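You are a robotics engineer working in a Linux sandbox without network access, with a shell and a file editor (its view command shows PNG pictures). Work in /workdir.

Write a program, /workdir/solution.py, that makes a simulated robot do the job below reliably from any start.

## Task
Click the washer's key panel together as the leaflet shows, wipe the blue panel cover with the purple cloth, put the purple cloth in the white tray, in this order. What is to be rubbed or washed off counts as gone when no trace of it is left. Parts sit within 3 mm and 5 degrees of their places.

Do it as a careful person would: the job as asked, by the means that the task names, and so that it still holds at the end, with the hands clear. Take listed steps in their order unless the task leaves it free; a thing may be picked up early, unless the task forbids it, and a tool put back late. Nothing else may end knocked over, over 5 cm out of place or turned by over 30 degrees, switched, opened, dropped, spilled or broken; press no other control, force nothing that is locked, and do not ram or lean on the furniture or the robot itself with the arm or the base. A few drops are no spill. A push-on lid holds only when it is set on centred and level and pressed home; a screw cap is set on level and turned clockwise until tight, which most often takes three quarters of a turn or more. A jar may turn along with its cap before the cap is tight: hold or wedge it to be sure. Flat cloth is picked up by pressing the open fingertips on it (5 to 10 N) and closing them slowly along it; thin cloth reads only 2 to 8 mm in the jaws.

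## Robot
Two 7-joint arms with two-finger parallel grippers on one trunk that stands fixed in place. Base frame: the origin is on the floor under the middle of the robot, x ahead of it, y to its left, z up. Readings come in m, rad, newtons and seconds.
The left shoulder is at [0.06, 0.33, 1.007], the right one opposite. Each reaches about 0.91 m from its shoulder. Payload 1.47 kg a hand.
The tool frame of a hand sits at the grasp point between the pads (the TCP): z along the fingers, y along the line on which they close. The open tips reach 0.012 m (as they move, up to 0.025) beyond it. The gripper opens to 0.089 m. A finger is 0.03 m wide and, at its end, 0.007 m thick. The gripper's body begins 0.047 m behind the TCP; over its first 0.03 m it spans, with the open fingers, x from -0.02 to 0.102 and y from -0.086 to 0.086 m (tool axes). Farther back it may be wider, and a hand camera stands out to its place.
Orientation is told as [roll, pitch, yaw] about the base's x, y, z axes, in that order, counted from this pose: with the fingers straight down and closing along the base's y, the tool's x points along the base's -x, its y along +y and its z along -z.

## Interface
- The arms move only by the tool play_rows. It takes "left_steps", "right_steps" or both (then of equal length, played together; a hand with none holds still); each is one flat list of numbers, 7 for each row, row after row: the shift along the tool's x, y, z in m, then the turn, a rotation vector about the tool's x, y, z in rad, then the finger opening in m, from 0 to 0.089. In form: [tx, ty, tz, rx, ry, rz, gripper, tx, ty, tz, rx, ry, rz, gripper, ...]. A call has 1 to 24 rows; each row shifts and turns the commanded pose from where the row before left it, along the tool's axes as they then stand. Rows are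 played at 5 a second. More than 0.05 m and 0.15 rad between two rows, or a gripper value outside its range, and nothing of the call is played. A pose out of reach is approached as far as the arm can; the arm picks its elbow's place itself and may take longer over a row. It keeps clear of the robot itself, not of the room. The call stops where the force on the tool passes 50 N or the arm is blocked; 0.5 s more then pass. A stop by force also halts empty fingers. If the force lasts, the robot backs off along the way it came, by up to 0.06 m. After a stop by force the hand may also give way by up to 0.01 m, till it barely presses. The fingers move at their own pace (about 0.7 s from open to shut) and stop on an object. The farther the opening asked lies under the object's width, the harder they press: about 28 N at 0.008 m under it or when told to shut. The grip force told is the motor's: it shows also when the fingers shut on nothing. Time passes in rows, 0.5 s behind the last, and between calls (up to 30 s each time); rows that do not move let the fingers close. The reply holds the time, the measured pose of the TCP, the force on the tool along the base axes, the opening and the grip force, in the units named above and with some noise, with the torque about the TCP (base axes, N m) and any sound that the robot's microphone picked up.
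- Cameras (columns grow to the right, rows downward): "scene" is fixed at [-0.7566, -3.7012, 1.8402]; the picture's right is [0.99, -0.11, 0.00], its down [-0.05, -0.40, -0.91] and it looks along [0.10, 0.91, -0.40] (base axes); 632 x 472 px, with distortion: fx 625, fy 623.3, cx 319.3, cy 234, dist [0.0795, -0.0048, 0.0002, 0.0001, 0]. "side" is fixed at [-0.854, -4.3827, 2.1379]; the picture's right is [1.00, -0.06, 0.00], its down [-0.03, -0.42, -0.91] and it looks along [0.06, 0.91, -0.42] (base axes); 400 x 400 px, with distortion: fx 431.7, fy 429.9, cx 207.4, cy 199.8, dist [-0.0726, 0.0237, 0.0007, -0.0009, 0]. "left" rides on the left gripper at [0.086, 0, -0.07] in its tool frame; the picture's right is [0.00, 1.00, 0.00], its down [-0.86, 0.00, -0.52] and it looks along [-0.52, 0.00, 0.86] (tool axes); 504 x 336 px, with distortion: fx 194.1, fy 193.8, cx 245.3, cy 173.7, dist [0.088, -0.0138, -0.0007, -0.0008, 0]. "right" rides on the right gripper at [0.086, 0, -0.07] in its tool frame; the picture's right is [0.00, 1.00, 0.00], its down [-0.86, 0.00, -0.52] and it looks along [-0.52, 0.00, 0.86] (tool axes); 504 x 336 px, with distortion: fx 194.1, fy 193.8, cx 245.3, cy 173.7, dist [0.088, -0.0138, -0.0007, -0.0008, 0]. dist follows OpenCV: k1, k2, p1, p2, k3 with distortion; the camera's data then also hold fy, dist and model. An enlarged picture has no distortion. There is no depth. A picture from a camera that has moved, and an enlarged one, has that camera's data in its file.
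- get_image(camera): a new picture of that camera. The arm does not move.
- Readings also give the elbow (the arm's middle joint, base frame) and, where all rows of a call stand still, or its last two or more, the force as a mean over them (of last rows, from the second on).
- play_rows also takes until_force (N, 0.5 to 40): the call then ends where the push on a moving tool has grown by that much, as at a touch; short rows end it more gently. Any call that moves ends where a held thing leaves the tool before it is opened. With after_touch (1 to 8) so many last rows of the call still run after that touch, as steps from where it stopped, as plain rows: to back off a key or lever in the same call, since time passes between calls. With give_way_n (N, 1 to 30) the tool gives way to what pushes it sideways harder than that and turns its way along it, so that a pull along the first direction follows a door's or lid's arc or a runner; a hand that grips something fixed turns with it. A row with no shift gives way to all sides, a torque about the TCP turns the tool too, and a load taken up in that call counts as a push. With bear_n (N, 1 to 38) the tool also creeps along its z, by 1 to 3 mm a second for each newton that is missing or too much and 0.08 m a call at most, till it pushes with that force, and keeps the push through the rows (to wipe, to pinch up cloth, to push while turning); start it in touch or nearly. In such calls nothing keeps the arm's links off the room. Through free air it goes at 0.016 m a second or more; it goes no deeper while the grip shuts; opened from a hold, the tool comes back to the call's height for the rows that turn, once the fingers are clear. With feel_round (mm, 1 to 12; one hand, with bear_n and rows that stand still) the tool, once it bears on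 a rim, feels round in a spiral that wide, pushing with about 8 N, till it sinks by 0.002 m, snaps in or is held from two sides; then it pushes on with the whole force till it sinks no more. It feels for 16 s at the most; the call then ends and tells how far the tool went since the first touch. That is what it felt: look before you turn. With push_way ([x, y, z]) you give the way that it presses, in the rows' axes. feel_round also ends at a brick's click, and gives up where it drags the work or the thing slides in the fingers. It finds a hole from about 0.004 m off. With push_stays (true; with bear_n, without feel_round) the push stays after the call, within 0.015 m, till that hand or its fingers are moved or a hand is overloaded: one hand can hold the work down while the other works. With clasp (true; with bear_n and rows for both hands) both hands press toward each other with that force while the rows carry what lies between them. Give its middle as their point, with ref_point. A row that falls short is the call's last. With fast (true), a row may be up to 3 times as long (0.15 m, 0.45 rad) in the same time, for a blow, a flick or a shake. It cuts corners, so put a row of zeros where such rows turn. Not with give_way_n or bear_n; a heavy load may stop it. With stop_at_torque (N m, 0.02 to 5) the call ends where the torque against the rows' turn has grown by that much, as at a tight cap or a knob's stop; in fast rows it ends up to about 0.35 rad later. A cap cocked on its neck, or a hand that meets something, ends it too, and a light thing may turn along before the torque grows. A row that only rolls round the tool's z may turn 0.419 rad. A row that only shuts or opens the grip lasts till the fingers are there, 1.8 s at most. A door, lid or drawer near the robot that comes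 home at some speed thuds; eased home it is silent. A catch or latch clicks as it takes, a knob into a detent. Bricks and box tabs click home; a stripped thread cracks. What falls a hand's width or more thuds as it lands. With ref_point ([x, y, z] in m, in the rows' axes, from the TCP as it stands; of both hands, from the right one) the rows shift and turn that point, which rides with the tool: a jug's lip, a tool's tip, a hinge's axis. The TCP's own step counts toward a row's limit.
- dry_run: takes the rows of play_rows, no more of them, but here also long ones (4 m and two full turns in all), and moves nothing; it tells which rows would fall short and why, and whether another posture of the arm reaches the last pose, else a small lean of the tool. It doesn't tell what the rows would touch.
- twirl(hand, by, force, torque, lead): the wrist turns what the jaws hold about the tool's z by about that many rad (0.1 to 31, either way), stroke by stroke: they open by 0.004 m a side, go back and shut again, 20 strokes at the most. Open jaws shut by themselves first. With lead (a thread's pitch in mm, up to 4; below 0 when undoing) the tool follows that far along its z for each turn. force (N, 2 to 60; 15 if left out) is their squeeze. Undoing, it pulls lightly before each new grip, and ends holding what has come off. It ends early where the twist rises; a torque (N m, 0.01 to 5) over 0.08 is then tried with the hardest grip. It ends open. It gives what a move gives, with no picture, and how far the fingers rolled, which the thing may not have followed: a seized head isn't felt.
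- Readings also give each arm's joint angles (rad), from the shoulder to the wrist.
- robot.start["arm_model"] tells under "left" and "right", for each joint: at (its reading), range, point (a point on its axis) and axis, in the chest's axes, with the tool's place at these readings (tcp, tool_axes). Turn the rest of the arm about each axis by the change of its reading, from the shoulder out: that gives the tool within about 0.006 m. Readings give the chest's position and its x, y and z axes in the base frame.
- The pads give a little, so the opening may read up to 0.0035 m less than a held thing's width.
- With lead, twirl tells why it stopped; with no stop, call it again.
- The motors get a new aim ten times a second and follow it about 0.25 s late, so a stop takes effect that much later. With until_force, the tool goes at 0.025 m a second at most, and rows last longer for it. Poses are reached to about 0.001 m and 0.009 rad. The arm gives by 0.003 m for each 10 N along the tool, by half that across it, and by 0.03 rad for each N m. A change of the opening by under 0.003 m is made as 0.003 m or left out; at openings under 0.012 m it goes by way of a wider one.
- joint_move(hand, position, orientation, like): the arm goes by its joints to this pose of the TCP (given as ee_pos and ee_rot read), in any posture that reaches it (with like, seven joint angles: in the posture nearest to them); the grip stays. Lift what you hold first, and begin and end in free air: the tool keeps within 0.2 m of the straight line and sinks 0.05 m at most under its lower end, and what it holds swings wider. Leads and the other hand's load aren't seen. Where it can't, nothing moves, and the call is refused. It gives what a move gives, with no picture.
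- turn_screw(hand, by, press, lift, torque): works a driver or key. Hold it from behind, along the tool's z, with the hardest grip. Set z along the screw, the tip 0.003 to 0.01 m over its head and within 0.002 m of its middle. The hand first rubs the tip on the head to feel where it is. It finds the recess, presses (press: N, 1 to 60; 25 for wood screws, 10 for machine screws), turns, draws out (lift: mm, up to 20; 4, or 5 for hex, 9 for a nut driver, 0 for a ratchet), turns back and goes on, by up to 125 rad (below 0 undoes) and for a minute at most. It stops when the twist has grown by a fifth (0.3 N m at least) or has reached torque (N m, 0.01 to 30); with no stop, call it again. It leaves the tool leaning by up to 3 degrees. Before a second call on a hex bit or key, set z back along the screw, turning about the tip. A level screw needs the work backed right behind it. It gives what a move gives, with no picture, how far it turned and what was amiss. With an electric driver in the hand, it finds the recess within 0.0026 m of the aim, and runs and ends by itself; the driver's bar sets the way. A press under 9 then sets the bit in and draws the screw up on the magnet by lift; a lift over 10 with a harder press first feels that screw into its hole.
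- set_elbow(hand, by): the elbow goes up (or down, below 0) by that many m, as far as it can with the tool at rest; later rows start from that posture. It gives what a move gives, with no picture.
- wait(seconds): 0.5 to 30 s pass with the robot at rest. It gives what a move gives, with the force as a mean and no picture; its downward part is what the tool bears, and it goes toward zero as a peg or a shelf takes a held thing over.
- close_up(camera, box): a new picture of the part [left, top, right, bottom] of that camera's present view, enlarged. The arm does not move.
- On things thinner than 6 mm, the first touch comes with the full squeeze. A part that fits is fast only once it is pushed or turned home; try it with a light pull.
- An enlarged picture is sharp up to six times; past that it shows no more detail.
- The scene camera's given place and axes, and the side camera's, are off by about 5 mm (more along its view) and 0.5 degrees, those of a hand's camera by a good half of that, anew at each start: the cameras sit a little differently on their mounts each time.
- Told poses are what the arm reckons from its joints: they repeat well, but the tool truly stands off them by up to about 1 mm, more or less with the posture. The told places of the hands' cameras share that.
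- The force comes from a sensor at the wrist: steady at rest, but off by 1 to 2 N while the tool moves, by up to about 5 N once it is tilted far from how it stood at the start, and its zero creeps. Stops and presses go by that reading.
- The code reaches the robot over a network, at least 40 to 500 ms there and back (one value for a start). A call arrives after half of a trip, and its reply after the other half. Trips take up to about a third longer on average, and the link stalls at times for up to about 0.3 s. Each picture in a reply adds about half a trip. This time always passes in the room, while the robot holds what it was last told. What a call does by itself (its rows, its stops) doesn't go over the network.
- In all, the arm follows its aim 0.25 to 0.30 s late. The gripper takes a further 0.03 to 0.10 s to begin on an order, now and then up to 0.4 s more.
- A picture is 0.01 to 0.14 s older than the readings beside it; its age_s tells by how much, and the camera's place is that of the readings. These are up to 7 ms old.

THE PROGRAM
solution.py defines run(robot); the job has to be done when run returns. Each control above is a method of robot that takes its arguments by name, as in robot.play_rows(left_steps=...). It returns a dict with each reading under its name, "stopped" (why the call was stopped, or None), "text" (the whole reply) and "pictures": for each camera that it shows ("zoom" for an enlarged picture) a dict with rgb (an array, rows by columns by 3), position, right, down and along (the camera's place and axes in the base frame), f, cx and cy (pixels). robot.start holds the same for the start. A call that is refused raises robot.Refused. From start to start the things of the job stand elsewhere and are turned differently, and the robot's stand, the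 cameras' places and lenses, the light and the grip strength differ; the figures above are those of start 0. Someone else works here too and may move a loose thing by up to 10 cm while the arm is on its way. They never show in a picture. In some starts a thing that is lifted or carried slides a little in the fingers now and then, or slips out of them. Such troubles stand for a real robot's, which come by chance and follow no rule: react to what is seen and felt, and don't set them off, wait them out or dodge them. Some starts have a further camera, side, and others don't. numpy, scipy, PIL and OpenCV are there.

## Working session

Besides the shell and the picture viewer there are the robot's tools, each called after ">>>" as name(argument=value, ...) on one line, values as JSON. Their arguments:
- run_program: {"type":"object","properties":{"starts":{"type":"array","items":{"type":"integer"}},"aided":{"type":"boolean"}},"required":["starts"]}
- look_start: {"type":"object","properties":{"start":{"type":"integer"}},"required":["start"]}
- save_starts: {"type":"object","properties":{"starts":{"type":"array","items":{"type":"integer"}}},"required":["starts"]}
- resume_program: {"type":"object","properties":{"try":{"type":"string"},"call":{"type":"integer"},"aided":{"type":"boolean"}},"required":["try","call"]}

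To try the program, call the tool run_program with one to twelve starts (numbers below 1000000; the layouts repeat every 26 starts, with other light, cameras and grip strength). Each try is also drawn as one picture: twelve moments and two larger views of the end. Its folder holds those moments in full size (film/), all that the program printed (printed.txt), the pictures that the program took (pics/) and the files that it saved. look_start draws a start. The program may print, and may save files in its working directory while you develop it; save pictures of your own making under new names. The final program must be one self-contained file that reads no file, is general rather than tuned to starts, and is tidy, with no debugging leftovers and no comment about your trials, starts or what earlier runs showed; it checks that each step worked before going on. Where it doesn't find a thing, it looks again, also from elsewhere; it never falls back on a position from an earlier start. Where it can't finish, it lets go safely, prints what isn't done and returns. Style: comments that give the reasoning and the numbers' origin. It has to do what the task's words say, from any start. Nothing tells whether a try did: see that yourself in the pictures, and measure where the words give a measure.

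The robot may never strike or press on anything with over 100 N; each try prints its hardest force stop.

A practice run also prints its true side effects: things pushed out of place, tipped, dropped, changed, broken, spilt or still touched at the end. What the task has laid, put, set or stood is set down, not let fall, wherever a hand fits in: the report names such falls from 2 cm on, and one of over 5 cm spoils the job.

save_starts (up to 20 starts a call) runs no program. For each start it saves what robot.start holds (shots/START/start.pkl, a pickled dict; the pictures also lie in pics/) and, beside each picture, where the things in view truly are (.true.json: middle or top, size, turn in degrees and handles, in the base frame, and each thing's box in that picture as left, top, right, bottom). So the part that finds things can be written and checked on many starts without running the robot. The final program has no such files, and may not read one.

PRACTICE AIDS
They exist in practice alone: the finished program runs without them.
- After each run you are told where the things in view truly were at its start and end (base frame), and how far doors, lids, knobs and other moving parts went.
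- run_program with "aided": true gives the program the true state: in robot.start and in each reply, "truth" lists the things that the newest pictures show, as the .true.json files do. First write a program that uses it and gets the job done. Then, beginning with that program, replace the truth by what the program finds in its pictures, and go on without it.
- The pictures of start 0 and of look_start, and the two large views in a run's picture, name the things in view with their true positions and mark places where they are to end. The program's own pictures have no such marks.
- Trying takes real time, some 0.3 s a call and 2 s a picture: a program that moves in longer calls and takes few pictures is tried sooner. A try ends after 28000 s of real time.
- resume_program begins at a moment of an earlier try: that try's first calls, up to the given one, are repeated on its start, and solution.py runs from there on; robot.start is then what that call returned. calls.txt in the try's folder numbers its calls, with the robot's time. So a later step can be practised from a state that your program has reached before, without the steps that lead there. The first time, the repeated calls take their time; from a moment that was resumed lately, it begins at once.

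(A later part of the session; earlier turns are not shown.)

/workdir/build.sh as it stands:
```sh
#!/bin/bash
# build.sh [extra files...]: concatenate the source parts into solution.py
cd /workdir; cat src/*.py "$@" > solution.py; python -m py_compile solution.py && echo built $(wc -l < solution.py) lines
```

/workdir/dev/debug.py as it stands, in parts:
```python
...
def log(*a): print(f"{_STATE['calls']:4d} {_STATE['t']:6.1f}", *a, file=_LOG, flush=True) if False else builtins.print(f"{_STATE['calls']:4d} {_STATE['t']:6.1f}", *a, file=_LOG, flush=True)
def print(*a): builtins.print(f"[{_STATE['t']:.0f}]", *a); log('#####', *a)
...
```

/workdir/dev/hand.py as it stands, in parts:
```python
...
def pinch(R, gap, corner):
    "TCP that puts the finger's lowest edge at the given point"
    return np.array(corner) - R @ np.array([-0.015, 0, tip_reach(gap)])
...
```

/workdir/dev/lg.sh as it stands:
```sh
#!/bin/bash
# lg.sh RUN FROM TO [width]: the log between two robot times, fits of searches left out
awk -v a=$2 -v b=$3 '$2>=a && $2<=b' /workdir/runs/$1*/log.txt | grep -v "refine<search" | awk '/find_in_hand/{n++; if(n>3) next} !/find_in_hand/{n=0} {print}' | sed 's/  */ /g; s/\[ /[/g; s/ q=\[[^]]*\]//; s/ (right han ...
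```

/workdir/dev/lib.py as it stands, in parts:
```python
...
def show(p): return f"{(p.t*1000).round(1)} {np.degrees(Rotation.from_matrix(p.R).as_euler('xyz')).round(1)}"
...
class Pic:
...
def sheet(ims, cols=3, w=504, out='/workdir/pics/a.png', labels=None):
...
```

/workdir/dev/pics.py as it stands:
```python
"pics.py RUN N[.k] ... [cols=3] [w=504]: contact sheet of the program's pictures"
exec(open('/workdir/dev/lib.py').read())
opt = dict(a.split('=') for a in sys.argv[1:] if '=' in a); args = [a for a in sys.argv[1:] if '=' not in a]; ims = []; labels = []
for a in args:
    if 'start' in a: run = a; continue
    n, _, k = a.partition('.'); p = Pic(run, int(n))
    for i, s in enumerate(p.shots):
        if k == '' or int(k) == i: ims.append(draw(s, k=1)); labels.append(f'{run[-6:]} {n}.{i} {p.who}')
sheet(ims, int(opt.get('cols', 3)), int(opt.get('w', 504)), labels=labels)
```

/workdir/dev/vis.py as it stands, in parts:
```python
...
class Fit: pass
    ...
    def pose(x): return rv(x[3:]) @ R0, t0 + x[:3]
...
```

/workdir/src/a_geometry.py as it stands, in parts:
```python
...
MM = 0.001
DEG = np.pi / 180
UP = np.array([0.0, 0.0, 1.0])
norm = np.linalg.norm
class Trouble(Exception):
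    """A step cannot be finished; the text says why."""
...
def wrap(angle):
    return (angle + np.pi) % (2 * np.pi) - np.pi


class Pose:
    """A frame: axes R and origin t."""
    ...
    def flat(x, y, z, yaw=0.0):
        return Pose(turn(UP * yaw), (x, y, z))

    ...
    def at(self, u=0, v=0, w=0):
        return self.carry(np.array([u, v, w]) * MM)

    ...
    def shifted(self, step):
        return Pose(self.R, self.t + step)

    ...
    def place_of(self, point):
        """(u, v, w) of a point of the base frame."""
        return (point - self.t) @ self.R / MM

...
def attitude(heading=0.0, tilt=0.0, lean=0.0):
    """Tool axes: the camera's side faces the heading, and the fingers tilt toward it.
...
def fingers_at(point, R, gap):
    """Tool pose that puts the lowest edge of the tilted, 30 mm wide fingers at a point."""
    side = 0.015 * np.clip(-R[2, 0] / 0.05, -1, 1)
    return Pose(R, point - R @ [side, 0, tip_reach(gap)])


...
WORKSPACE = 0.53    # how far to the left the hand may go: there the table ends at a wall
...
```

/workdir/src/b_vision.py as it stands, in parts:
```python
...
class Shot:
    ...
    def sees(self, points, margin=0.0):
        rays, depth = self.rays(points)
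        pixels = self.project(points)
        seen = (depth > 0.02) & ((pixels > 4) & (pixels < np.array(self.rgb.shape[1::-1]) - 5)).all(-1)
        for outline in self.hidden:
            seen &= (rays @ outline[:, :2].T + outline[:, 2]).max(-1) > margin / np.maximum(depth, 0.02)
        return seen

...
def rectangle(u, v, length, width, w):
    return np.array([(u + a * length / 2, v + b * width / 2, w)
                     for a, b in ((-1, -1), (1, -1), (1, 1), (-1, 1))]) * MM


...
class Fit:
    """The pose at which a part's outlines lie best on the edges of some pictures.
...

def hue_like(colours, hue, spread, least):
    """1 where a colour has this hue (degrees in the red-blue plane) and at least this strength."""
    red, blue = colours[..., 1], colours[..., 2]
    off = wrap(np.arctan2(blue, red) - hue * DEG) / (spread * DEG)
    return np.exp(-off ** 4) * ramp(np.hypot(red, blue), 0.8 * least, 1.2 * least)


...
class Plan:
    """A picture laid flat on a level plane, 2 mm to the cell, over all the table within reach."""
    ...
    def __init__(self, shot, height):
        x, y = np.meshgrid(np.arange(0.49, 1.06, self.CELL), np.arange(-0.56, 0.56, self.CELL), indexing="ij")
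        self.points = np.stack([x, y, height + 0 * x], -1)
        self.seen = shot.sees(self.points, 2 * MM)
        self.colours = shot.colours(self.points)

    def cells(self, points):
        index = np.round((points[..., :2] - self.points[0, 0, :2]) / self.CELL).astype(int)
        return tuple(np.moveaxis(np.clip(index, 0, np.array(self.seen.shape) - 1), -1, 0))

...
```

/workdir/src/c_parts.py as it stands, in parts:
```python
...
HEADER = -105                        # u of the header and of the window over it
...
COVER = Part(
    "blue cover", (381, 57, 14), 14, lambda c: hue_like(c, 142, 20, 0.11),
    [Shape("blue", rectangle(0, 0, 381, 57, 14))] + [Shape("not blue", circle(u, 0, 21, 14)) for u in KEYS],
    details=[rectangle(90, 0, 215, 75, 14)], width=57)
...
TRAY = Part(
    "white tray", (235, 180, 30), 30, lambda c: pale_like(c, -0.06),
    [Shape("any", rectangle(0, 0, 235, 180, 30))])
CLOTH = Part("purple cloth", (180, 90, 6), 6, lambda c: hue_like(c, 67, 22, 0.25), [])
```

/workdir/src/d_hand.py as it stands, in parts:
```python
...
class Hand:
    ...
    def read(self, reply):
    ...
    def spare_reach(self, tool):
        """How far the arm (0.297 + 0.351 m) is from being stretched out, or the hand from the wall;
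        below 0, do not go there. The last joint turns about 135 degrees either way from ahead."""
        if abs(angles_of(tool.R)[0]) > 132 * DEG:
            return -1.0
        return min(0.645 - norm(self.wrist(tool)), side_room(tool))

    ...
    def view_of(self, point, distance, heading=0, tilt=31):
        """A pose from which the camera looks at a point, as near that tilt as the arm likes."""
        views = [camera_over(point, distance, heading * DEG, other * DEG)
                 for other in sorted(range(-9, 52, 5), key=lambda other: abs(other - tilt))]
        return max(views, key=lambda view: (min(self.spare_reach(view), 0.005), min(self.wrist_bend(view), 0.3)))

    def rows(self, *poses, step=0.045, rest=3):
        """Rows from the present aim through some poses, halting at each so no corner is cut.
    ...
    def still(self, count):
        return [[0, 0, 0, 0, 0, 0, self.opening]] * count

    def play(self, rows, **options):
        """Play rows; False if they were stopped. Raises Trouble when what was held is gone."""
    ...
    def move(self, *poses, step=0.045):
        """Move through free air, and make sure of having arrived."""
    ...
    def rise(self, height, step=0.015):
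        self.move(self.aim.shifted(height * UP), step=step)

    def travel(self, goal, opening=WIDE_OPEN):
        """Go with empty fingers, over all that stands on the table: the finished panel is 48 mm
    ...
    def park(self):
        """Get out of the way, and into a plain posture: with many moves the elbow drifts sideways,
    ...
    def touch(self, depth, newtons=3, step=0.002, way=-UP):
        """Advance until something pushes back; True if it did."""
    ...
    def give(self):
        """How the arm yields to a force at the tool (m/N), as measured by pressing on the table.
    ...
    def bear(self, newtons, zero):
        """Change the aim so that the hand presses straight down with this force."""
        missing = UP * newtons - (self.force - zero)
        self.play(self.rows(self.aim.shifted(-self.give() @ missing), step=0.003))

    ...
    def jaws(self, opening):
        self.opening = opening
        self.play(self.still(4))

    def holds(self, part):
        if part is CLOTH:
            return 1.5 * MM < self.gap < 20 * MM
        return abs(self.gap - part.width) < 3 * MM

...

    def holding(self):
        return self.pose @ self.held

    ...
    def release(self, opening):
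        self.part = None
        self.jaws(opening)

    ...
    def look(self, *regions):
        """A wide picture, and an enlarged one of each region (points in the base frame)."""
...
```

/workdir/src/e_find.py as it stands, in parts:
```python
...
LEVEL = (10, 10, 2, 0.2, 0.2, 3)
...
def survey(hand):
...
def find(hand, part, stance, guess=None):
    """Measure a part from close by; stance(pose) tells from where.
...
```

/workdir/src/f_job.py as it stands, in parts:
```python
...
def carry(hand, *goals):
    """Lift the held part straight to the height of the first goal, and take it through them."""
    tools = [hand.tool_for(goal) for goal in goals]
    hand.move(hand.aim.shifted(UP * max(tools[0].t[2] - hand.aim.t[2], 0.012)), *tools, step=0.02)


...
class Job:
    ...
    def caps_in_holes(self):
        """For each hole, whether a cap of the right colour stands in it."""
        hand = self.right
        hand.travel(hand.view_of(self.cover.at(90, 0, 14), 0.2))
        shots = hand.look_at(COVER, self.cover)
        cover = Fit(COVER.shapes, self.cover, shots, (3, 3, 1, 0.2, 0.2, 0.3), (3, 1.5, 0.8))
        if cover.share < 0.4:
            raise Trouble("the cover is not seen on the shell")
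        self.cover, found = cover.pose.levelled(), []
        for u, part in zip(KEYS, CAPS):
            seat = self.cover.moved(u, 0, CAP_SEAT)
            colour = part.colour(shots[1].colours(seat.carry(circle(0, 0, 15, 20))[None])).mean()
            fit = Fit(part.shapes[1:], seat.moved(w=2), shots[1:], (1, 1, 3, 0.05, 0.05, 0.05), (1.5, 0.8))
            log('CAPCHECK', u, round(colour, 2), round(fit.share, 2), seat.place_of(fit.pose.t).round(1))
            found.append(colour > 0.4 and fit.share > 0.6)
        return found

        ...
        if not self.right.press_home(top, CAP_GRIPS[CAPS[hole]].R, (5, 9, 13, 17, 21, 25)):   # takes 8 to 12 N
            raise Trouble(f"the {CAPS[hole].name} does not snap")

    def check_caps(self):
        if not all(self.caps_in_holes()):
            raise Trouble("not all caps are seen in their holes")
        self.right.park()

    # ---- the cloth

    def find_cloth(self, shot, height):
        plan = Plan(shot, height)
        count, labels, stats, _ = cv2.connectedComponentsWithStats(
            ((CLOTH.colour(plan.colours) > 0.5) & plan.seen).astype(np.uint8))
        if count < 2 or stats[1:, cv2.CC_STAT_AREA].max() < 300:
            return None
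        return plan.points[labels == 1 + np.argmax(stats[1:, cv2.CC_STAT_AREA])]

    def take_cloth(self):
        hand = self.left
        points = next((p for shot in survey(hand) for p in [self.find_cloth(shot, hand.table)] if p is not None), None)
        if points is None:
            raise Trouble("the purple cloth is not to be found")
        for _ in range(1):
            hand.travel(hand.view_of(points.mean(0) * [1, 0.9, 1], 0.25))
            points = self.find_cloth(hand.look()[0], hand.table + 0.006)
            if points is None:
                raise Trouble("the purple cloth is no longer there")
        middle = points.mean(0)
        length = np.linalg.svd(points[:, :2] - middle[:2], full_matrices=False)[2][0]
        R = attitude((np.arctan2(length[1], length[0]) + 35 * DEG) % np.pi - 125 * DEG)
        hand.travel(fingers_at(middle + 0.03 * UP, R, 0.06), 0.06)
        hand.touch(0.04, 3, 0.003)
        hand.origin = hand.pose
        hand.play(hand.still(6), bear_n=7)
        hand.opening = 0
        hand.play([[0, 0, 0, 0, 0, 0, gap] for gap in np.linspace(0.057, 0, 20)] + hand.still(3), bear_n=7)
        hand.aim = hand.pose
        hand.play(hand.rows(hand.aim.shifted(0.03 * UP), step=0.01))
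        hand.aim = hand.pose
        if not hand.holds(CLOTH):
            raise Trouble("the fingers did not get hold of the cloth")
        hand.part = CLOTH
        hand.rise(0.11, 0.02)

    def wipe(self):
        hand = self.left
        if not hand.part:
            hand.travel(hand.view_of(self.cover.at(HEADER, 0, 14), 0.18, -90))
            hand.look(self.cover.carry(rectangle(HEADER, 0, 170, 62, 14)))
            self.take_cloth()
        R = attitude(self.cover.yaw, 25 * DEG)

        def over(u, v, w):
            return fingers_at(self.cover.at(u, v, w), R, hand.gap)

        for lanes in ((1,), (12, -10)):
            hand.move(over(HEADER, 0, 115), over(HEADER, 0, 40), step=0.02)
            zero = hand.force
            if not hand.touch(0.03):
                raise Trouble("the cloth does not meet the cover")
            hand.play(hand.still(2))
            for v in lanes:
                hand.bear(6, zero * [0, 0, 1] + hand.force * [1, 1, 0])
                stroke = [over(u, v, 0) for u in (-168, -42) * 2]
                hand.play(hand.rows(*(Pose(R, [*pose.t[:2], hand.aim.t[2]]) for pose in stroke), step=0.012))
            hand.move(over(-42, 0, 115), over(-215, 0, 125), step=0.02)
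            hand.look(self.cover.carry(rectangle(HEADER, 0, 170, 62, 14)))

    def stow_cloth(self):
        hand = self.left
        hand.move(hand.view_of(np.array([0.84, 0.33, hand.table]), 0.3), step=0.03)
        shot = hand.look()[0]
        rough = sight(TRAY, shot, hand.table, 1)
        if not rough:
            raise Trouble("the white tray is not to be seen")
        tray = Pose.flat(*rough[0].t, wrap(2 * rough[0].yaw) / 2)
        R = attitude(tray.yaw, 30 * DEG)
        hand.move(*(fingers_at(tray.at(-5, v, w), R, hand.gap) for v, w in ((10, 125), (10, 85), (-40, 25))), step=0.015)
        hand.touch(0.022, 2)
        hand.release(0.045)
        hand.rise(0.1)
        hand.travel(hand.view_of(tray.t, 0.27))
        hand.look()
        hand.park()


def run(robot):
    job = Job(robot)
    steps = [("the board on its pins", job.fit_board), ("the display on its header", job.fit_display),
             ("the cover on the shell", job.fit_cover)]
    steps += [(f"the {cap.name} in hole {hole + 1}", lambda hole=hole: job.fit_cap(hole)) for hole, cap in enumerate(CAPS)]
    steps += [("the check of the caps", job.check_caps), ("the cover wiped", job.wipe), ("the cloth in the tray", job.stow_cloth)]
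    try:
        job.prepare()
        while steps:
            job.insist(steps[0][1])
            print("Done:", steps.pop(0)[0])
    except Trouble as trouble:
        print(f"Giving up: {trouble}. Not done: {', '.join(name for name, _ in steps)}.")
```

```bash
cd /workdir && dev/lg.sh 027_start30 0 900 175; python dev/pics.py 027_start30 1.1 3 4 5 6 7 8 cols=3 w=504
```

```text
 1 615.4 L travel<wipe n=19 p=[759.3 193.9 856.5] a=[-89.8 31.1 0.1] d=[0. 1.1 0.3] gap=88.8 F=[1. -1.3 -1. ] e=0.35
 3 615.4 PIC 1 left wipe<run [(332, 504)]
 4 619.9 L travel<survey n=15 p=[582.9 80.6 955.5] a=[-0.2 30.8 -0. ] d=[-0.2 0.6 -0.2] gap=88.8 F=[0. -0.2 -0.2] e=0.28
 5 619.9 PIC 2 left survey<take_cloth []
 6 623.2 L travel<take_cloth n=10 p=[609.9 345.1 890.5] a=[-0.1 20.9 0.1] d=[-0.1 0.2 0.6] gap=88.8 F=[0. 0. 0.] e=0.32
 7 623.2 PIC 3 left take_cloth<wipe []
 8 628.6 L travel<take_cloth n=20 p=[620.7 381.2 797. ] a=[-91.4 -0.2 0. ] d=[-0.6 0.9 0.2] gap=60.0 F=[0.2 -0.1 -0.4] e=0.33
 9 632.0 L touch<take_cloth n=14 p=[621.5 380.5 765.9] a=[-91.5 -0.2 0. ] d=[0. 0. 0.] gap=60.0 F=[0.2 0. 1.3] e=0.33 stopped in row 13
 10 633.9 L take_cloth<wipe n=6 p=[622.1 380.5 764.8] a=[-91.5 -0.2 0.1] d=[0.6 0. -1.1] gap=60.5 F=[-0.9 0.1 6.9] e=0.33
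 11 644.7 L take_cloth<wipe n=23 p=[623. 380.9 769.5] a=[-91.5 -0. 0.6] d=[1.5 0.4 3.6] gap=7.1 F=[0.5 0.2 6.9] e=0.33
 12 646.7 L take_cloth<wipe n=6 p=[621.1 380.3 794.3] a=[-91.4 -0. 0. ] d=[-1.9 -0.6 -5.2] gap=6.9 F=[0.5 -0.3 -0.8] e=0.33
 13 649.3 L rise<take_cloth n=9 p=[621.4 380.2 904.2] a=[-91.4 -0. 0. ] d=[0.3 -0.1 -0.1] gap=6.9 F=[0.2 -0.2 -0.6] e=0.33
 14 654.5 L wipe<run n=22 p=[759.2 152.5 834.9] a=[-90.3 25.1 0.2] d=[-0.1 0.1 -0.4] gap=6.9 F=[0.9 -0.9 -0.7] e=0.31
 15 657.6 L touch<wipe n=15 p=[759.7 152.2 818.6] a=[-90.3 25.1 0.2] d=[0. 0. 0.] gap=6.9 F=[1.1 -0.9 1.5] e=0.31 stopped in row 11
 16 658.8 L wipe<run n=2 p=[759.7 152.3 818.7] a=[-90.3 25.1 0.2] d=[0. 0.1 0.1] gap=6.9 F=[1.1 -1.1 1.6] e=0.31
 17 660.6 L bear<wipe n=5 p=[758.8 152.4 817.6] a=[-90.3 25.1 0.4] d=[0.3 -0.1 2.6] gap=6.9 F=[1.3 -1.1 3.2] e=0.31
 19 671.1 L wipe<run n=45 p=[760.2 90.7 815.2] a=[-89.6 24.8 -0.2] d=[-0.2 1.3 0.2] gap=6.9 F=[0.8 0.7 2.2] e=0.28
 20 675.5 L wipe<run n=18 p=[758.4 262.3 919.5] a=[-89.7 24.9 -0.2] d=[-0.8 -0.1 -0.8] gap=6.9 F=[1.2 -1. -0.6] e=0.35
 22 675.5 PIC 4 left wipe<run [(332, 504)]
 23 679.9 L wipe<run n=14 p=[758.9 152.3 834.8] a=[-89.8 24.8 0.2] d=[-0.4 -0.1 -0.5] gap=6.9 F=[0.9 -1.2 -0.4] e=0.31
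 24 683.0 L touch<wipe n=15 p=[759.9 151.9 818.9] a=[-89.8 24.8 0.2] d=[0. 0. 0.] gap=6.9 F=[1. -0.6 1.1] e=0.31 stopped in row 12
 25 684.2 L wipe<run n=2 p=[759.8 151.9 818.6] a=[-89.8 24.8 0.2] d=[-0.1 0. -0.3] gap=6.9 F=[1.2 -0.6 1.4] e=0.31
 26 686.0 L bear<wipe n=5 p=[758.8 151.8 817.5] a=[-89.9 24.8 0.4] d=[0.2 -0.4 2.7] gap=6.4 F=[1.7 -0.8 3.6] e=0.31
 28 696.6 L wipe<run n=45 p=[770.8 91.2 815.6] a=[-89.7 24.9 -0.2] d=[-0.6 1.8 0.8] gap=6.9 F=[1.4 0.5 2.8] e=0.27
 29 698.4 L bear<wipe n=5 p=[770.7 91.4 815.2] a=[-89.7 25. 0. ] d=[0.2 1.6 3.3] gap=6.4 F=[1.4 0. 4.8] e=0.28
 32 710.8 L wipe<run n=50 p=[749.2 92.5 814.5] a=[-89.9 24.9 0. ] d=[-0.2 3.1 2.6] gap=6.9 F=[0.9 2. 4.2] e=0.29
 33 715.2 L wipe<run n=18 p=[759. 263. 918.6] a=[-89.9 25.1 -0.1] d=[-0.2 0.6 -1.7] gap=6.9 F=[1.5 -1.2 -1.2] e=0.35
 35 715.2 PIC 5 left wipe<run [(332, 504)]
 36 719.7 L stow_cloth<run n=15 p=[803.5 330.7 935.2] a=[-0.2 31.1 -0.3] d=[0.5 0.7 -0.5] gap=6.4 F=[0.1 -0.4 -0.2] e=0.29
 37 719.7 PIC 6 left stow_cloth<run []
 38 725.5 L stow_cloth<run n=21 p=[857. 348.7 793. ] a=[-0. 30.3 -0.2] d=[-0.6 0.7 -0.9] gap=6.4 F=[0.3 -0.3 0.2] e=0.31
 39 728.0 L touch<stow_cloth n=11 p=[857.7 348.2 781.7] a=[-0. 30.3 -0.2] d=[0. 0. 0.] gap=6.4 F=[0.5 -0.1 1.5] e=0.31 stopped in row 9 
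 40 730.0 L jaws<release n=4 p=[857.1 348.8 780.9] a=[-0. 29.8 -0.2] d=[-0.6 0.6 -0.8] gap=45.5 F=[0.2 -0.4 0.2] e=0.31
 41 732.8 L rise<stow_cloth n=10 p=[857.9 348.2 881. ] a=[-0. 29.8 -0.2] d=[0.2 0. -0.7] gap=45.5 F=[-0.2 -0.2 -0.2] e=0.31
 42 734.6 L travel<stow_cloth n=5 p=[824.8 388.4 905.2] a=[0.2 30.9 0.1] d=[-0.2 0.4 -0.5] gap=88.3 F=[-0.2 -0.4 -0.1] e=0.32
 43 734.6 PIC 7 left stow_cloth<run []Traceback (most recent call last):
  File "/workdir/dev/pics.py", line 6, in <module>
    n, _, k = a.partition('.'); p = Pic(run, int(n))
                                    ~~~^^^^^^^^^^^^^
  File "<string>", line 8, in __init__
FileNotFoundError: [Errno 2] No such file or directory: '/workdir/runs/027_start30/shots/008.pkl'
```

View /workdir/pics/a.png

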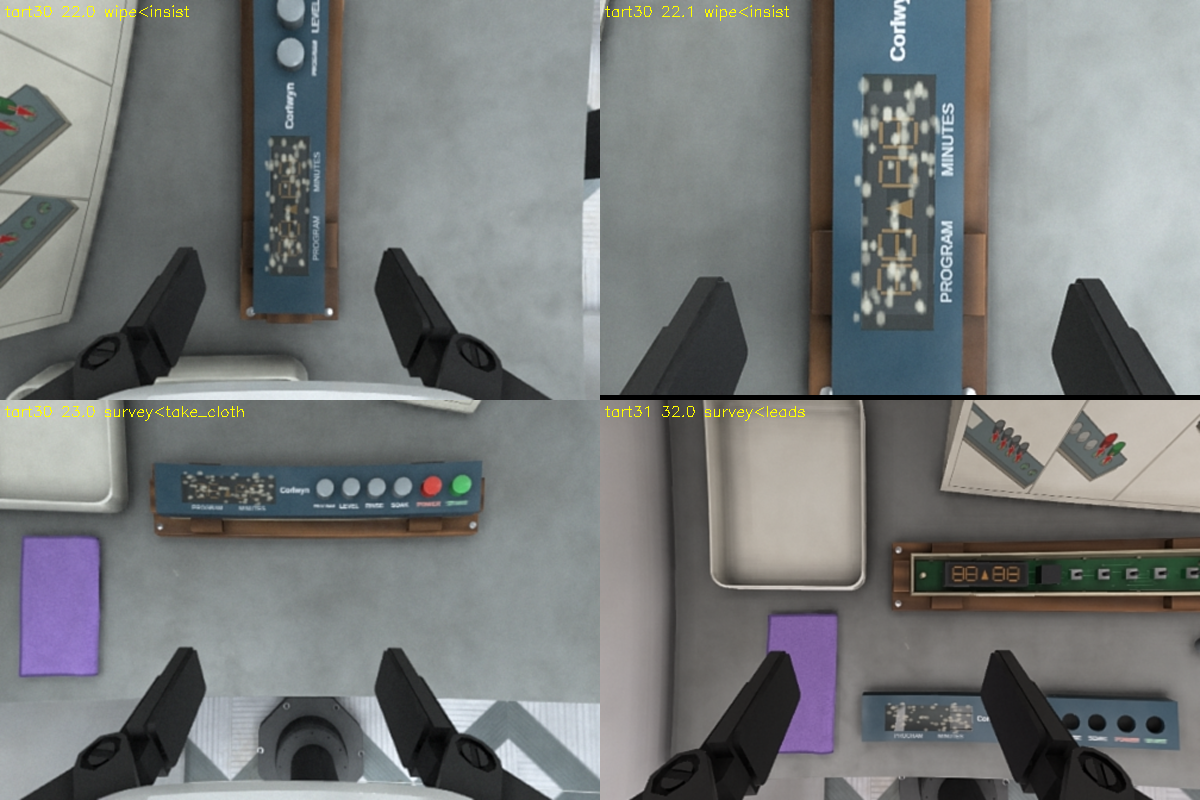

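```bash
cd /workdir && python dev/pics.py 027_start30 3 4 5 6 7 cols=3 w=504
```

```text
(no output)
```

View /workdir/pics/a.png

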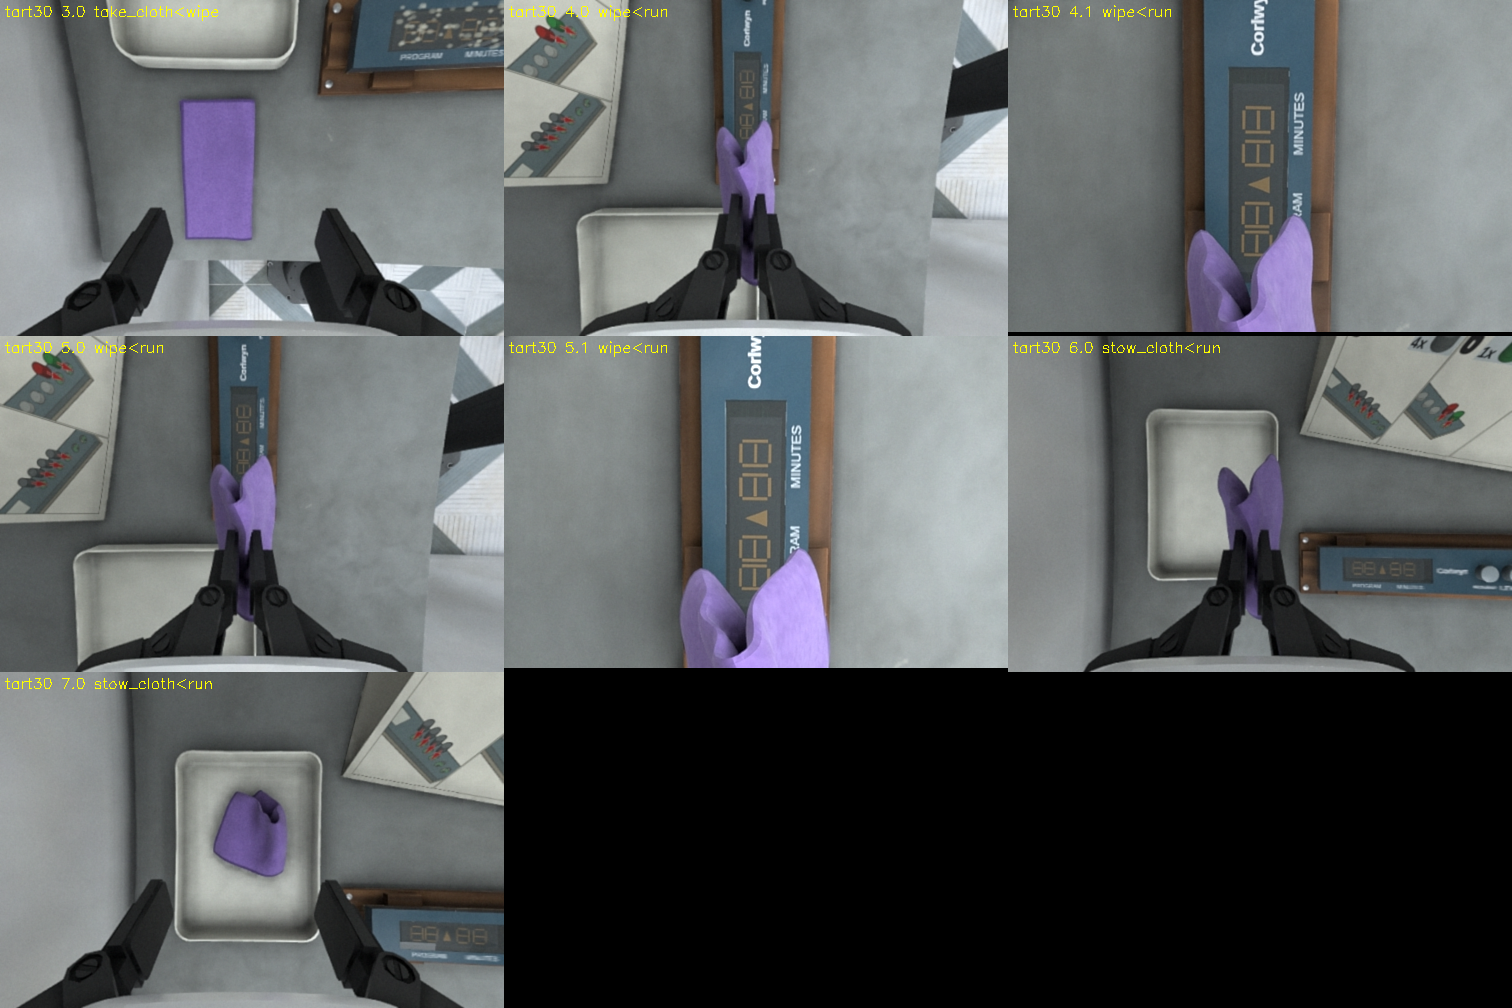

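```bash
cd /workdir && python - <<'EOF'
p='src/f_job.py'; s=open(p).read()
i=s.index("    # ---- the cloth\n"); j=s.index("def run(robot):")
s=s[:i]+'''    # ---- the cloth

    def take_cloth(self):
        """Pinch the cloth up near its middle, with both fingertips well on it and on one level."""
        hand = self.left
        plan, depth = find_cloth(hand)
        middle = plan.points[depth > 0].mean(0)
        tips = np.array([(u, v, 0) for u in (-15, 15) for v in (-33, 0, 33)]) * MM

        def merit(way):
            place, tilt = way
            u, v, _ = self.cover.place_of(place.carry(tips)).T
            on_cover, off_jig = (abs(v) < 26) & (abs(u + 97) < 90), (abs(v) > 55) | (abs(u) > 220)
            return (min(hand.spare_reach(fingers_at(place.t, attitude(place.yaw, tilt), 0)), 0.01),
                    on_cover.all() or off_jig.all(),
                    min(depth[plan.cells(place.carry(tips))].min(), 0.025) - 0.3 * norm(place.t - middle) - 0.01 * tilt)

        place, tilt = max(((Pose.flat(*middle + (x, y, 0), heading * DEG), tilt * DEG)
                           for x in np.arange(-3, 4) * 0.015 for y in np.arange(-3, 4) * 0.015
                           for heading in range(-90, 76, 15) for tilt in (0, 15, 30, 45)), key=merit)
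        hand.travel(fingers_at(place.t + 0.05 * UP, attitude(place.yaw, tilt), 0.06), 0.06)
        hand.pinch()

    def smudges(self):
        """Look at the window past the hanging cloth, and tell where (u, v) it is not clean."""
        hand = self.left
        for u, v in ((HEADER, -85), (HEADER - 90, 0), (HEADER, -120)):
            hand.travel(hand.view_of(self.cover.at(u, v, 14), 0.21, self.cover.yaw / DEG, 26))
            shots = hand.look(self.cover.carry(rectangle(HEADER, 0, 190, 70, 14)))
            fit = Fit(COVER.shapes[:1], self.cover, shots, (2, 2, 1, 0.2, 0.2, 0.3), (3, 1.5, 0.8))
            found = smudges_on(fit.pose, shots[1])
            if found is not None:
                return found
        raise Trouble("the cover's window is hidden")

    def wipe(self):
        """Rub along the window's end of the cover. The cloth cleans a band of over 30 mm in two
        or three strokes; three lanes of four strokes leave a good margin for faint traces."""
        hand = self.left
        if not hand.part:
            self.take_cloth()
        R = attitude(self.cover.yaw, 25 * DEG)

        def over(u, v, w):
            return fingers_at(self.cover.at(u, v, w), R, hand.gap)

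        for newtons in (6, 8, 10, 10):
            hand.move(over(HEADER, 0, 110), over(HEADER, 0, 40), step=0.02)
            zero = hand.force
            if not hand.touch(0.03):
                raise Trouble("the cloth does not meet the cover")
            hand.play(hand.still(2))
            for v in (0, 13, -11):
                hand.bear(newtons, np.r_[hand.force[:2], zero[2]])
                ends = [Pose(R, [*over(u, v, 0).t[:2], hand.aim.t[2]]) for u in (-170, -40)]
                hand.play(hand.rows(*ends, *ends, ends[0], step=0.015))
            hand.rise(0.1, 0.02)
            if not len(self.smudges()):
                return
        print("Not done: something light still shows on the cover after four rounds of wiping.")

    def stow_cloth(self):
        """Let the cloth's ends touch down in the tray, and lay the rest over toward the middle."""
        hand = self.left
        if not hand.part:
            self.take_cloth()
        tray = find(hand, TRAY, lambda pose: hand.view_of(pose.t - (0.02, 0.07, 0), 0.3), self.tray)
        self.tray = tray = Pose.flat(*tray.t, wrap(2 * tray.yaw) / 2)
        ways = [[fingers_at(tray.at(u, v + aside, w), attitude(0, tilt * DEG), hand.gap)
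                 for v, w in ((10, 135), (10, 90), (-40, 35), (-40, 4))]
                for aside in (0, -12) for u in (-5, -25, -45) for tilt in (30, 40, 50)]
        way = max(ways, key=lambda way: min(0.005, *map(hand.spare_reach, way)))
        hand.move(*way[:3], step=0.015)
        if not hand.touch(0.04, 2):
            raise Trouble("the cloth does not meet the tray's floor")
        hand.release(0.045)
        hand.rise(0.08)
        plan, depth = find_cloth(hand, tray.t)
        fit = Fit(TRAY.shapes, tray, [plan.shot], LEVEL)
        if not fit.sure or (np.abs(fit.pose.place_of(plan.points[depth > 0])[:, :2]) > np.array(TRAY.size[:2]) / 2).any():
            raise Trouble("the cloth is not all in the tray")
        hand.park()


'''+s[j:]
s=s.replace("            log('CAPCHECK', u, round(colour, 2), round(fit.share, 2), seat.place_of(fit.pose.t).round(1))\n","")
open(p,'w').write(s)

p='src/e_find.py'; s=open(p).read()
s+='''

def find_cloth(hand, guess=None):
    """A plan from above the cloth, and for each cell how far it lies inside the cloth."""
    def purple(shot):
        plan = Plan(shot, hand.table + 0.01)
        mask = ((CLOTH.colour(plan.colours) > 0.5) & plan.seen).astype(np.uint8)
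        _, labels, stats, _ = cv2.connectedComponentsWithStats(cv2.morphologyEx(mask, cv2.MORPH_CLOSE, disc(5)))
        areas = stats[:, cv2.CC_STAT_AREA] * (np.arange(len(stats)) > 0)
        mask = (labels == np.argmax(areas)) & (areas.max() > 300)   # crumpled, it still covers 1000 cells
        return plan, cv2.distanceTransform(mask.astype(np.uint8), cv2.DIST_L2, 5) * plan.CELL

    def leads():
        if guess is not None:
            yield guess
        for shot in survey(hand):
            plan, depth = purple(shot)
            if depth.any():
                yield plan.points[depth > 0].mean(0)

    for lead in leads():
        hand.travel(hand.view_of(np.minimum(lead, (0.88, WORKSPACE - 0.11, 1)), 0.27))
        plan, depth = purple(hand.look()[0])
        if depth.any():
            return plan, depth
    raise Trouble("the purple cloth is not to be found")


def smudges_on(cover, shot):
    """(u, v) of the light smudges between the cover's end and its lettering; None if hidden.

    A smudge is some 5 mm across and light in red and in blue. The orange digits and the blue
    plastic are dark in one of them; reflections are broader, the window's rim is narrower.
    """
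    places = np.stack(np.meshgrid(np.arange(-186, -48, 0.5), np.arange(-16, 25, 0.5), [14]), -1)[:, :, 0]
    points = cover.carry(places * MM)
    colours = shot.colours(points)
    if ((CLOTH.colour(colours) > 0.5) | ~shot.sees(points)).mean() > 0.02:
        return None
    light, red, blue = np.moveaxis(colours, -1, 0)
    grey = (light - (red + blue) / 3 + np.minimum(red, blue)).astype(np.float32)
    small, broad = (cv2.morphologyEx(grey, cv2.MORPH_OPEN, disc(size)) for size in (5, 23))
    return places[small - broad > 0.25][:, :2]
'''
open(p,'w').write(s)

p='src/b_vision.py'; s=open(p).read()
s=s.replace('''def hue_like(''','''def disc(size):
    return cv2.getStructuringElement(cv2.MORPH_ELLIPSE, (size, size))


def hue_like(''')
s=s.replace("        self.points = np.stack([x, y, height + 0 * x], -1)\n","        self.shot, self.points = shot, np.stack([x, y, height + 0 * x], -1)\n")
open(p,'w').write(s)

p='src/d_hand.py'; s=open(p).read()
s=s.replace('''    def holding(self):''','''    def pinch(self):
        """Press the open fingertips on the cloth with 7 N, close them slowly, and lift it."""
        if not self.touch(0.075, 3, 0.003):
            raise Trouble("the fingers do not meet the cloth")
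        self.origin = self.pose
        self.play(self.still(6), bear_n=7)
        closing = [[0, 0, 0, 0, 0, 0, gap] for gap in np.linspace(self.opening, 0, 21)[1:]]
        self.opening = 0
        self.play(closing + self.still(3), bear_n=7)
        # The press has left the robot's aim under the hand, by what the arm yields to 7 N.
        self.aim = self.pose.shifted(-self.give() @ UP * 7)
        if self.holds(CLOTH):
            self.rise(0.025, 0.008)
        if not self.holds(CLOTH):
            self.jaws(self.gap + 0.02)
            raise Trouble("the fingers did not get hold of the cloth")
        self.part = CLOTH
        self.rise(0.115, 0.02)

    def holding(self):''')
s=s.replace("return 1.5 * MM < self.gap < 20 * MM","return 1.5 * MM < self.gap < 18 * MM")
open(p,'w').write(s)
EOF
cat > dev/t12.py <<'EOF'
exec(open('/workdir/dev/lib.py').read())
cover = Pose.flat(0.7597, 0.0503, 0.7662, -90*DEG); ims=[]; labels=[]
for run, n in (('026_start30', 22), ('027_start30', 1), ('027_start30', 4), ('027_start30', 5), ('027_start30', 6), ('027_start30', 7), ('023_start30', 35)):
    p = Pic(run, n); fit = Fit(COVER.shapes[:1], cover, p.shots, (2, 2, 1, 0.2, 0.2, 0.3), (3, 1.5, 0.8)); shot = p.shots[-1] if n not in (35,) else p.shots[0]
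    f = smudges_on(fit.pose, shot); print(run, n, show(fit.pose), round(fit.share,2), None if f is None else len(f))
    places = np.stack(np.meshgrid(np.arange(-186, -48, 0.5), np.arange(-16, 25, 0.5), [14]), -1)[:, :, 0]
    c = shot.colours(fit.pose.carry(places*MM)); light, red, blue = np.moveaxis(c, -1, 0)
    grey = (light - (red + blue) / 3 + np.minimum(red, blue)).astype(np.float32)
    small, broad = (cv2.morphologyEx(grey, cv2.MORPH_OPEN, disc(size)) for size in (5, 23)); d = small - broad
    print('   max', d[:, 110:].max().round(2), np.percentile(d, [50, 90, 99]).round(2))
    im = np.vstack([np.clip((grey+1.3)*160, 0, 255), np.clip(d*500, 0, 255)]).astype(np.uint8); ims.append(cv2.cvtColor(im, cv2.COLOR_GRAY2BGR)); labels.append(n)
sheet(ims, 4, 360, labels=labels)
EOF
python dev/t12.py
```

```text
026_start30 22 [760.5  51.3 765.8] [ -0.  -0. -90.] 0.98 4446
   max 0.84 [0.03 0.52 0.78]
027_start30 1 [760.7  51.1 765.7] [  0.  -0. -90.] 1.0 4429
   max 0.82 [0.03 0.52 0.77]
027_start30 4 [760.5  51.1 766.1] [ -0.   0. -90.] 0.67 None
   max 0.51 [0.02 0.08 0.3 ]
027_start30 5 [760.5  50.  766. ] [ -0.   0. -90.] 0.66 None
   max 0.23 [0.02 0.07 0.29]
027_start30 6 [761.7  51.4 766.6] [ -0.    0.1 -90.1] 1.0 None
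   max 0.21 [0.02 0.07 0.12]
027_start30 7 [761.4  50.3 765.6] [  0.   -0.  -89.9] 1.0 None
   max 0.28 [0.02 0.09 0.17]
023_start30 35 [760.4  50.3 765.9] [ -0.   0. -90.] 1.0 None
   max 0.77 [0.04 0.44 0.7 ]
```

View /workdir/pics/a.png

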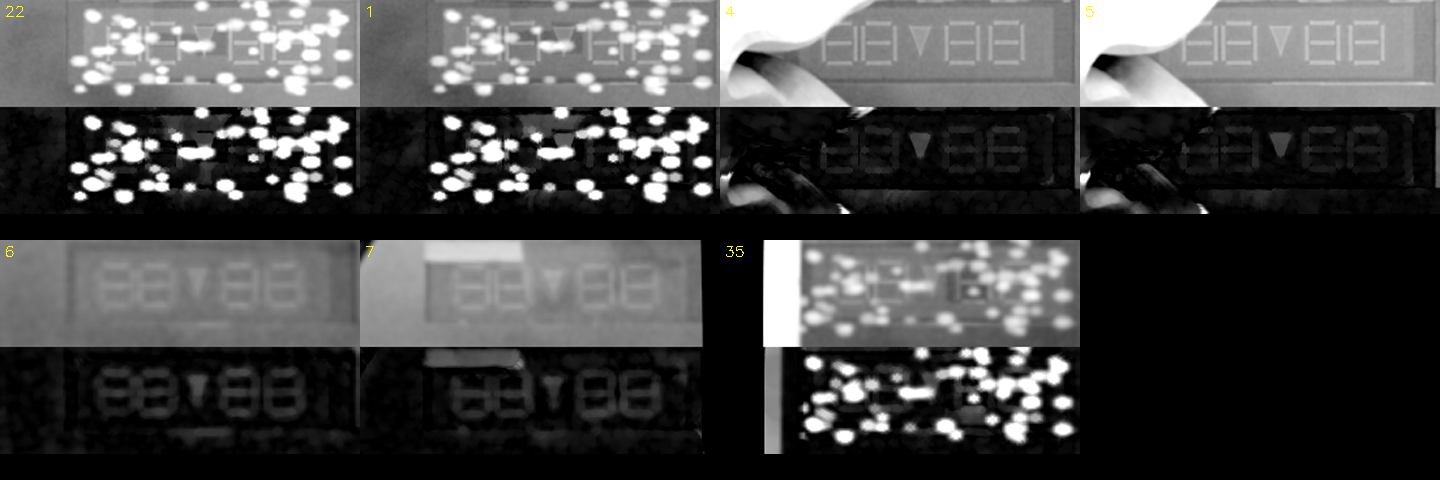

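```bash
cd /workdir && python - <<'EOF'
p='src/e_find.py'; s=open(p).read()
s=s.replace("""    grey = (light - (red + blue) / 3 + np.minimum(red, blue)).astype(np.float32)
""","""    grey = (light - 0.9 * np.maximum(abs(red - blue) - 0.1, 0)).astype(np.float32)
""")
s=s.replace("""    A smudge is some 5 mm across and light in red and in blue. The orange digits and the blue
    plastic are dark in one of them; reflections are broader, the window's rim is narrower.""","""    A smudge is some 5 mm across, hardly coloured, and 0.5 to 0.8 lighter than what lies round it.
    The digits are orange, reflections are broader, and the window's rim is narrower.""")
s=s.replace("small - broad > 0.25","small - broad > 0.2")
open(p,'w').write(s)
p='dev/t12.py'; s=open(p).read()
s=s.replace("(light - (red + blue) / 3 + np.minimum(red, blue))","(light - 0.9 * np.maximum(abs(red - blue) - 0.1, 0))")
open(p,'w').write(s)
EOF
python dev/t12.py | grep max; ls runs/018_start28 runs/018_start28/pics | head -30; cat dev/ex20.py | head -20; sed -n 1,12p dev/t9.py
```

```text
   max 0.88 [0.03 0.53 0.8 ]
   max 0.85 [0.03 0.52 0.78]
   max 0.41 [0.02 0.07 0.27]
   max 0.17 [0.02 0.07 0.24]
   max 0.16 [0.02 0.09 0.14]
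   max 0.27 [0.02 0.1  0.15]
   max 0.8 [0.04 0.45 0.71]
runs/018_start28:
calls.txt
film
film.png
pics
printed.txt
shots.pkl
solution.py
truth.pkl

runs/018_start28/pics:
000_left.json
000_left.png
000_right.json
000_right.png
000_scene.json
000_scene.png
000_side.json
000_side.png
005_left.json
005_left.png
006_zoom.json
006_zoom.png
010_left.json
010_left.png
015_right.json
015_right.png
016_zoom.json
016_zoom.png
019_right.json
def run(robot):
    job = Job(robot)
    def tell(h, what): builtins.print(what, h.side, 't', _STATE['t'], np.round(h.joints, 2), np.round(h.reply[h.side + '_elbow'], 3), (h.pose.t*1000).round(1), np.degrees(angles_of(h.pose.R)).round(1), [l for l in h.reply['text'].split('\n') if not l.startswith(('left_', 'right_', 'chest', 'time', 'head pan'))])
    def elbow(h):
        h.read(robot.set_elbow(hand=h.side, by=0.2)); tell(h, 'elbow')
    def jm(h, p, like):
        h.read(robot.joint_move(hand=h.side, position=p, orientation=[0, 0, np.pi], like=like)); h.aim = h.pose; tell(h, 'jm')
    for h in (job.left, job.right): h.face_forward()
    for h in (job.right, job.left):
        h.park(); tell(h, 'park')
        p = np.array([0.59, 0.033 - (0.13 if h is job.right else 0.06), 0.754])
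        for rep in range(2):
            for heading, tilt in ((-80, 31), (-40, 1), (0, 21), (40, 1), (80, 31)):
                h.travel(h.view_of(p, 0.2, heading, tilt)); tell(h, 'view')
                if rep: elbow(h)
            h.park(); tell(h, 'park')
            elbow(h)
            jm(h, [0.56, 0.28*h.outward, 0.96], [0, 0.1, 0, 2.0, 0, 1.1, 0])
            h.park(); tell(h, 'park')
exec(open('/workdir/dev/lib.py').read())
import re
class Rb: start = pickle.load(open('shots/0/start.pkl','rb'))
Rb.start.setdefault('stopped', None); Rb.start.setdefault('text','')
H = {'L':Hand(Rb,'left'), 'R':Hand(Rb,'right')}
for l in list(open('runs/020_start30/log.txt')):
    m = re.match(r'\s*(\d+)\s+\S+ ([LR]) (\S+).*p=\[(.*?)\] a=\[(.*?)\].*q=\[(.*?)\]', l)
    if m and int(m[1])<52:
        p,a,q = (np.array(m[i].split(),float) for i in (4,5,6))
        t = Pose(attitude(*a*DEG), p*MM); h=H[m[2]]
        print(m[1], m[2], p, a, q[3:6], round(h.wrist_bend(t),2), round(h.spare_reach(t),3))
for side,h in H.items():
```

```bash
cd /workdir && awk '$2>=410 && $2<=606' runs/026_start30/log.txt | grep "find_in_hand\|touch<insert\|wiggle\|jaws<take\|fit cap find_cap\|touch<press" | sed 's/  */ /g; s/\[ /[/g; s/ q=\[[^]]*\]//' | cut -c1-150; ./build.sh dev/debug.py
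```

```text
 26 418.9 fit cap find_cap<take_cap [777.8 67.7 740.9] [0. -0. -0.] moved [3.8 -0.3 -0. ] [0. -0. -0.] share 0.20 weak 0.16 n 31
 29 422.2 fit cap find_cap<take_cap [722.2 -192. 740.5] [-0. -0. -15.] moved [0.2 -0. -0.4] [-0. -0. -0.] share 0.86 weak 0.81 n 136
 33 429.7 R jaws<take n=4 p=[722.3 -192.1 778.6] a=[-14.9 24.1 -0.1] d=[0.8 -0.2 0.6] gap=19.6 F=[0.6 -0.3 0.8] e=-0.27
 37 434.5 fit cap find_in_hand<insert_cap [760.1 -20.8 790.9] [-0.4 2.1 -0.4] moved [0.1 -0.7 1.2] [-0.5 2. -0.1] share 1.00 weak 1.00 n 82
 39 439.9 R touch<insert_cap n=7 p=[759. -18.5 811.2] a=[-0.1 25.8 0.8] d=[0. 0. 0.] gap=19.6 F=[0.2 -0.4 0.9] e=-0.22 stopped in row 7 
 44 450.2 R touch<press_home n=22 p=[763. -19.6 816.5] a=[-0.1 24. -0.3] d=[0. 0. 0.] gap=0.0 F=[0.2 -0.4 0.8] e=-0.22 stopped in row 15
 58 469.8 fit cap find_cap<take_cap [771.2 70.8 740.9] [0. -0. -0.] moved [-0.8 0.8 0. ] [0. -0. -0.] share 0.16 weak 0.13 n 25
 61 473.4 fit cap find_cap<take_cap [648.2 -186.4 740.8] [-0. 0. -15.] moved [-2.2 1.1 -0.1] [-0. 0. 0.] share 0.96 weak 0.95 n 152
 65 480.8 R jaws<take n=4 p=[648. -186.2 777.9] a=[-15. 23.7 -0.3] d=[0.4 0.1 0.1] gap=19.6 F=[0.2 0. 0.5] e=-0.26
 69 485.4 fit cap find_in_hand<insert_cap [759.7 -50. 790.2] [-0.6 1.7 -0.2] moved [-0. -0.4 0.6] [-0.6 1.7 -0.2] share 1.00 weak 1.00 n 78
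 71 490.6 R touch<insert_cap n=7 p=[758.5 -48.7 808.5] a=[0.2 25.4 0.4] d=[0.2 0.2 0.1] gap=19.6 F=[0.2 0. 0.4] e=-0.23
 76 500.9 R touch<press_home n=22 p=[763.7 -48.9 816.2] a=[-0.3 24.1 0.3] d=[0. 0. 0.] gap=0.0 F=[0. 0. 1.3] e=-0.23 stopped in row 15
 90 519.8 fit cap find_cap<take_cap [566.9 -216.6 740.4] [0. 0. -30.] moved [-1.6 0.7 -0.5] [0. 0. -0.] share 0.99 weak 0.98 n 157
 94 527.3 R jaws<take n=4 p=[566.7 -217.2 777.5] a=[-30.1 23.9 -0.3] d=[0.1 -0.5 -0.2] gap=19.6 F=[0.2 -0.1 0.3] e=-0.29
 98 532.3 fit cap find_in_hand<insert_cap [759.5 -84.1 789.9] [-0.3 1.6 -0.4] moved [-0.5 -1. 0.5] [-0.2 1.5 -0.2] share 1.00 weak 1.00 n 80
 100 537.5 R touch<insert_cap n=7 p=[759.6 -81.9 808.2] a=[0.2 25.4 -0.1] d=[0.2 0.2 -0.1] gap=19.6 F=[0.4 0. 0.7] e=-0.26
 105 547.7 R touch<press_home n=22 p=[764.2 -82.2 816.7] a=[0. 24.1 0.2] d=[0. 0. 0.] gap=0.0 F=[0.4 0.1 1.3] e=-0.27 stopped in row 14
 119 566.6 fit cap find_cap<take_cap [768.1 -219.1 741. ] [0. 0. -0.] moved [2.1 -1.1 0.1] [0. 0. -0.] share 0.94 weak 0.90 n 149
 123 574.2 R jaws<take n=4 p=[767.9 -219. 778.8] a=[-0. 24.1 -0.2] d=[0.2 0.3 0.2] gap=19.1 F=[0. 0.1 0.3] e=-0.31
 127 578.6 fit cap find_in_hand<insert_cap [759.6 -114.7 789.4] [-0.4 1.6 -0.2] moved [-0.1 -0.2 0.2] [-0.4 1.6 -0.2] share 1.00 weak 1.00 n 77
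 129 583.9 R touch<insert_cap n=7 p=[758.8 -113.5 808.8] a=[-0.3 25.7 0.5] d=[0.4 0.2 -0.5] gap=19.1 F=[0.3 -0.1 0.2] e=-0.26
 134 594.0 R touch<press_home n=22 p=[763.8 -113.8 816.2] a=[-0.1 24. 0.1] d=[0. 0. 0.] gap=0.0 F=[0.4 -0.1 1.6] e=-0.27 stopped in row 14
built 1482 lines
```

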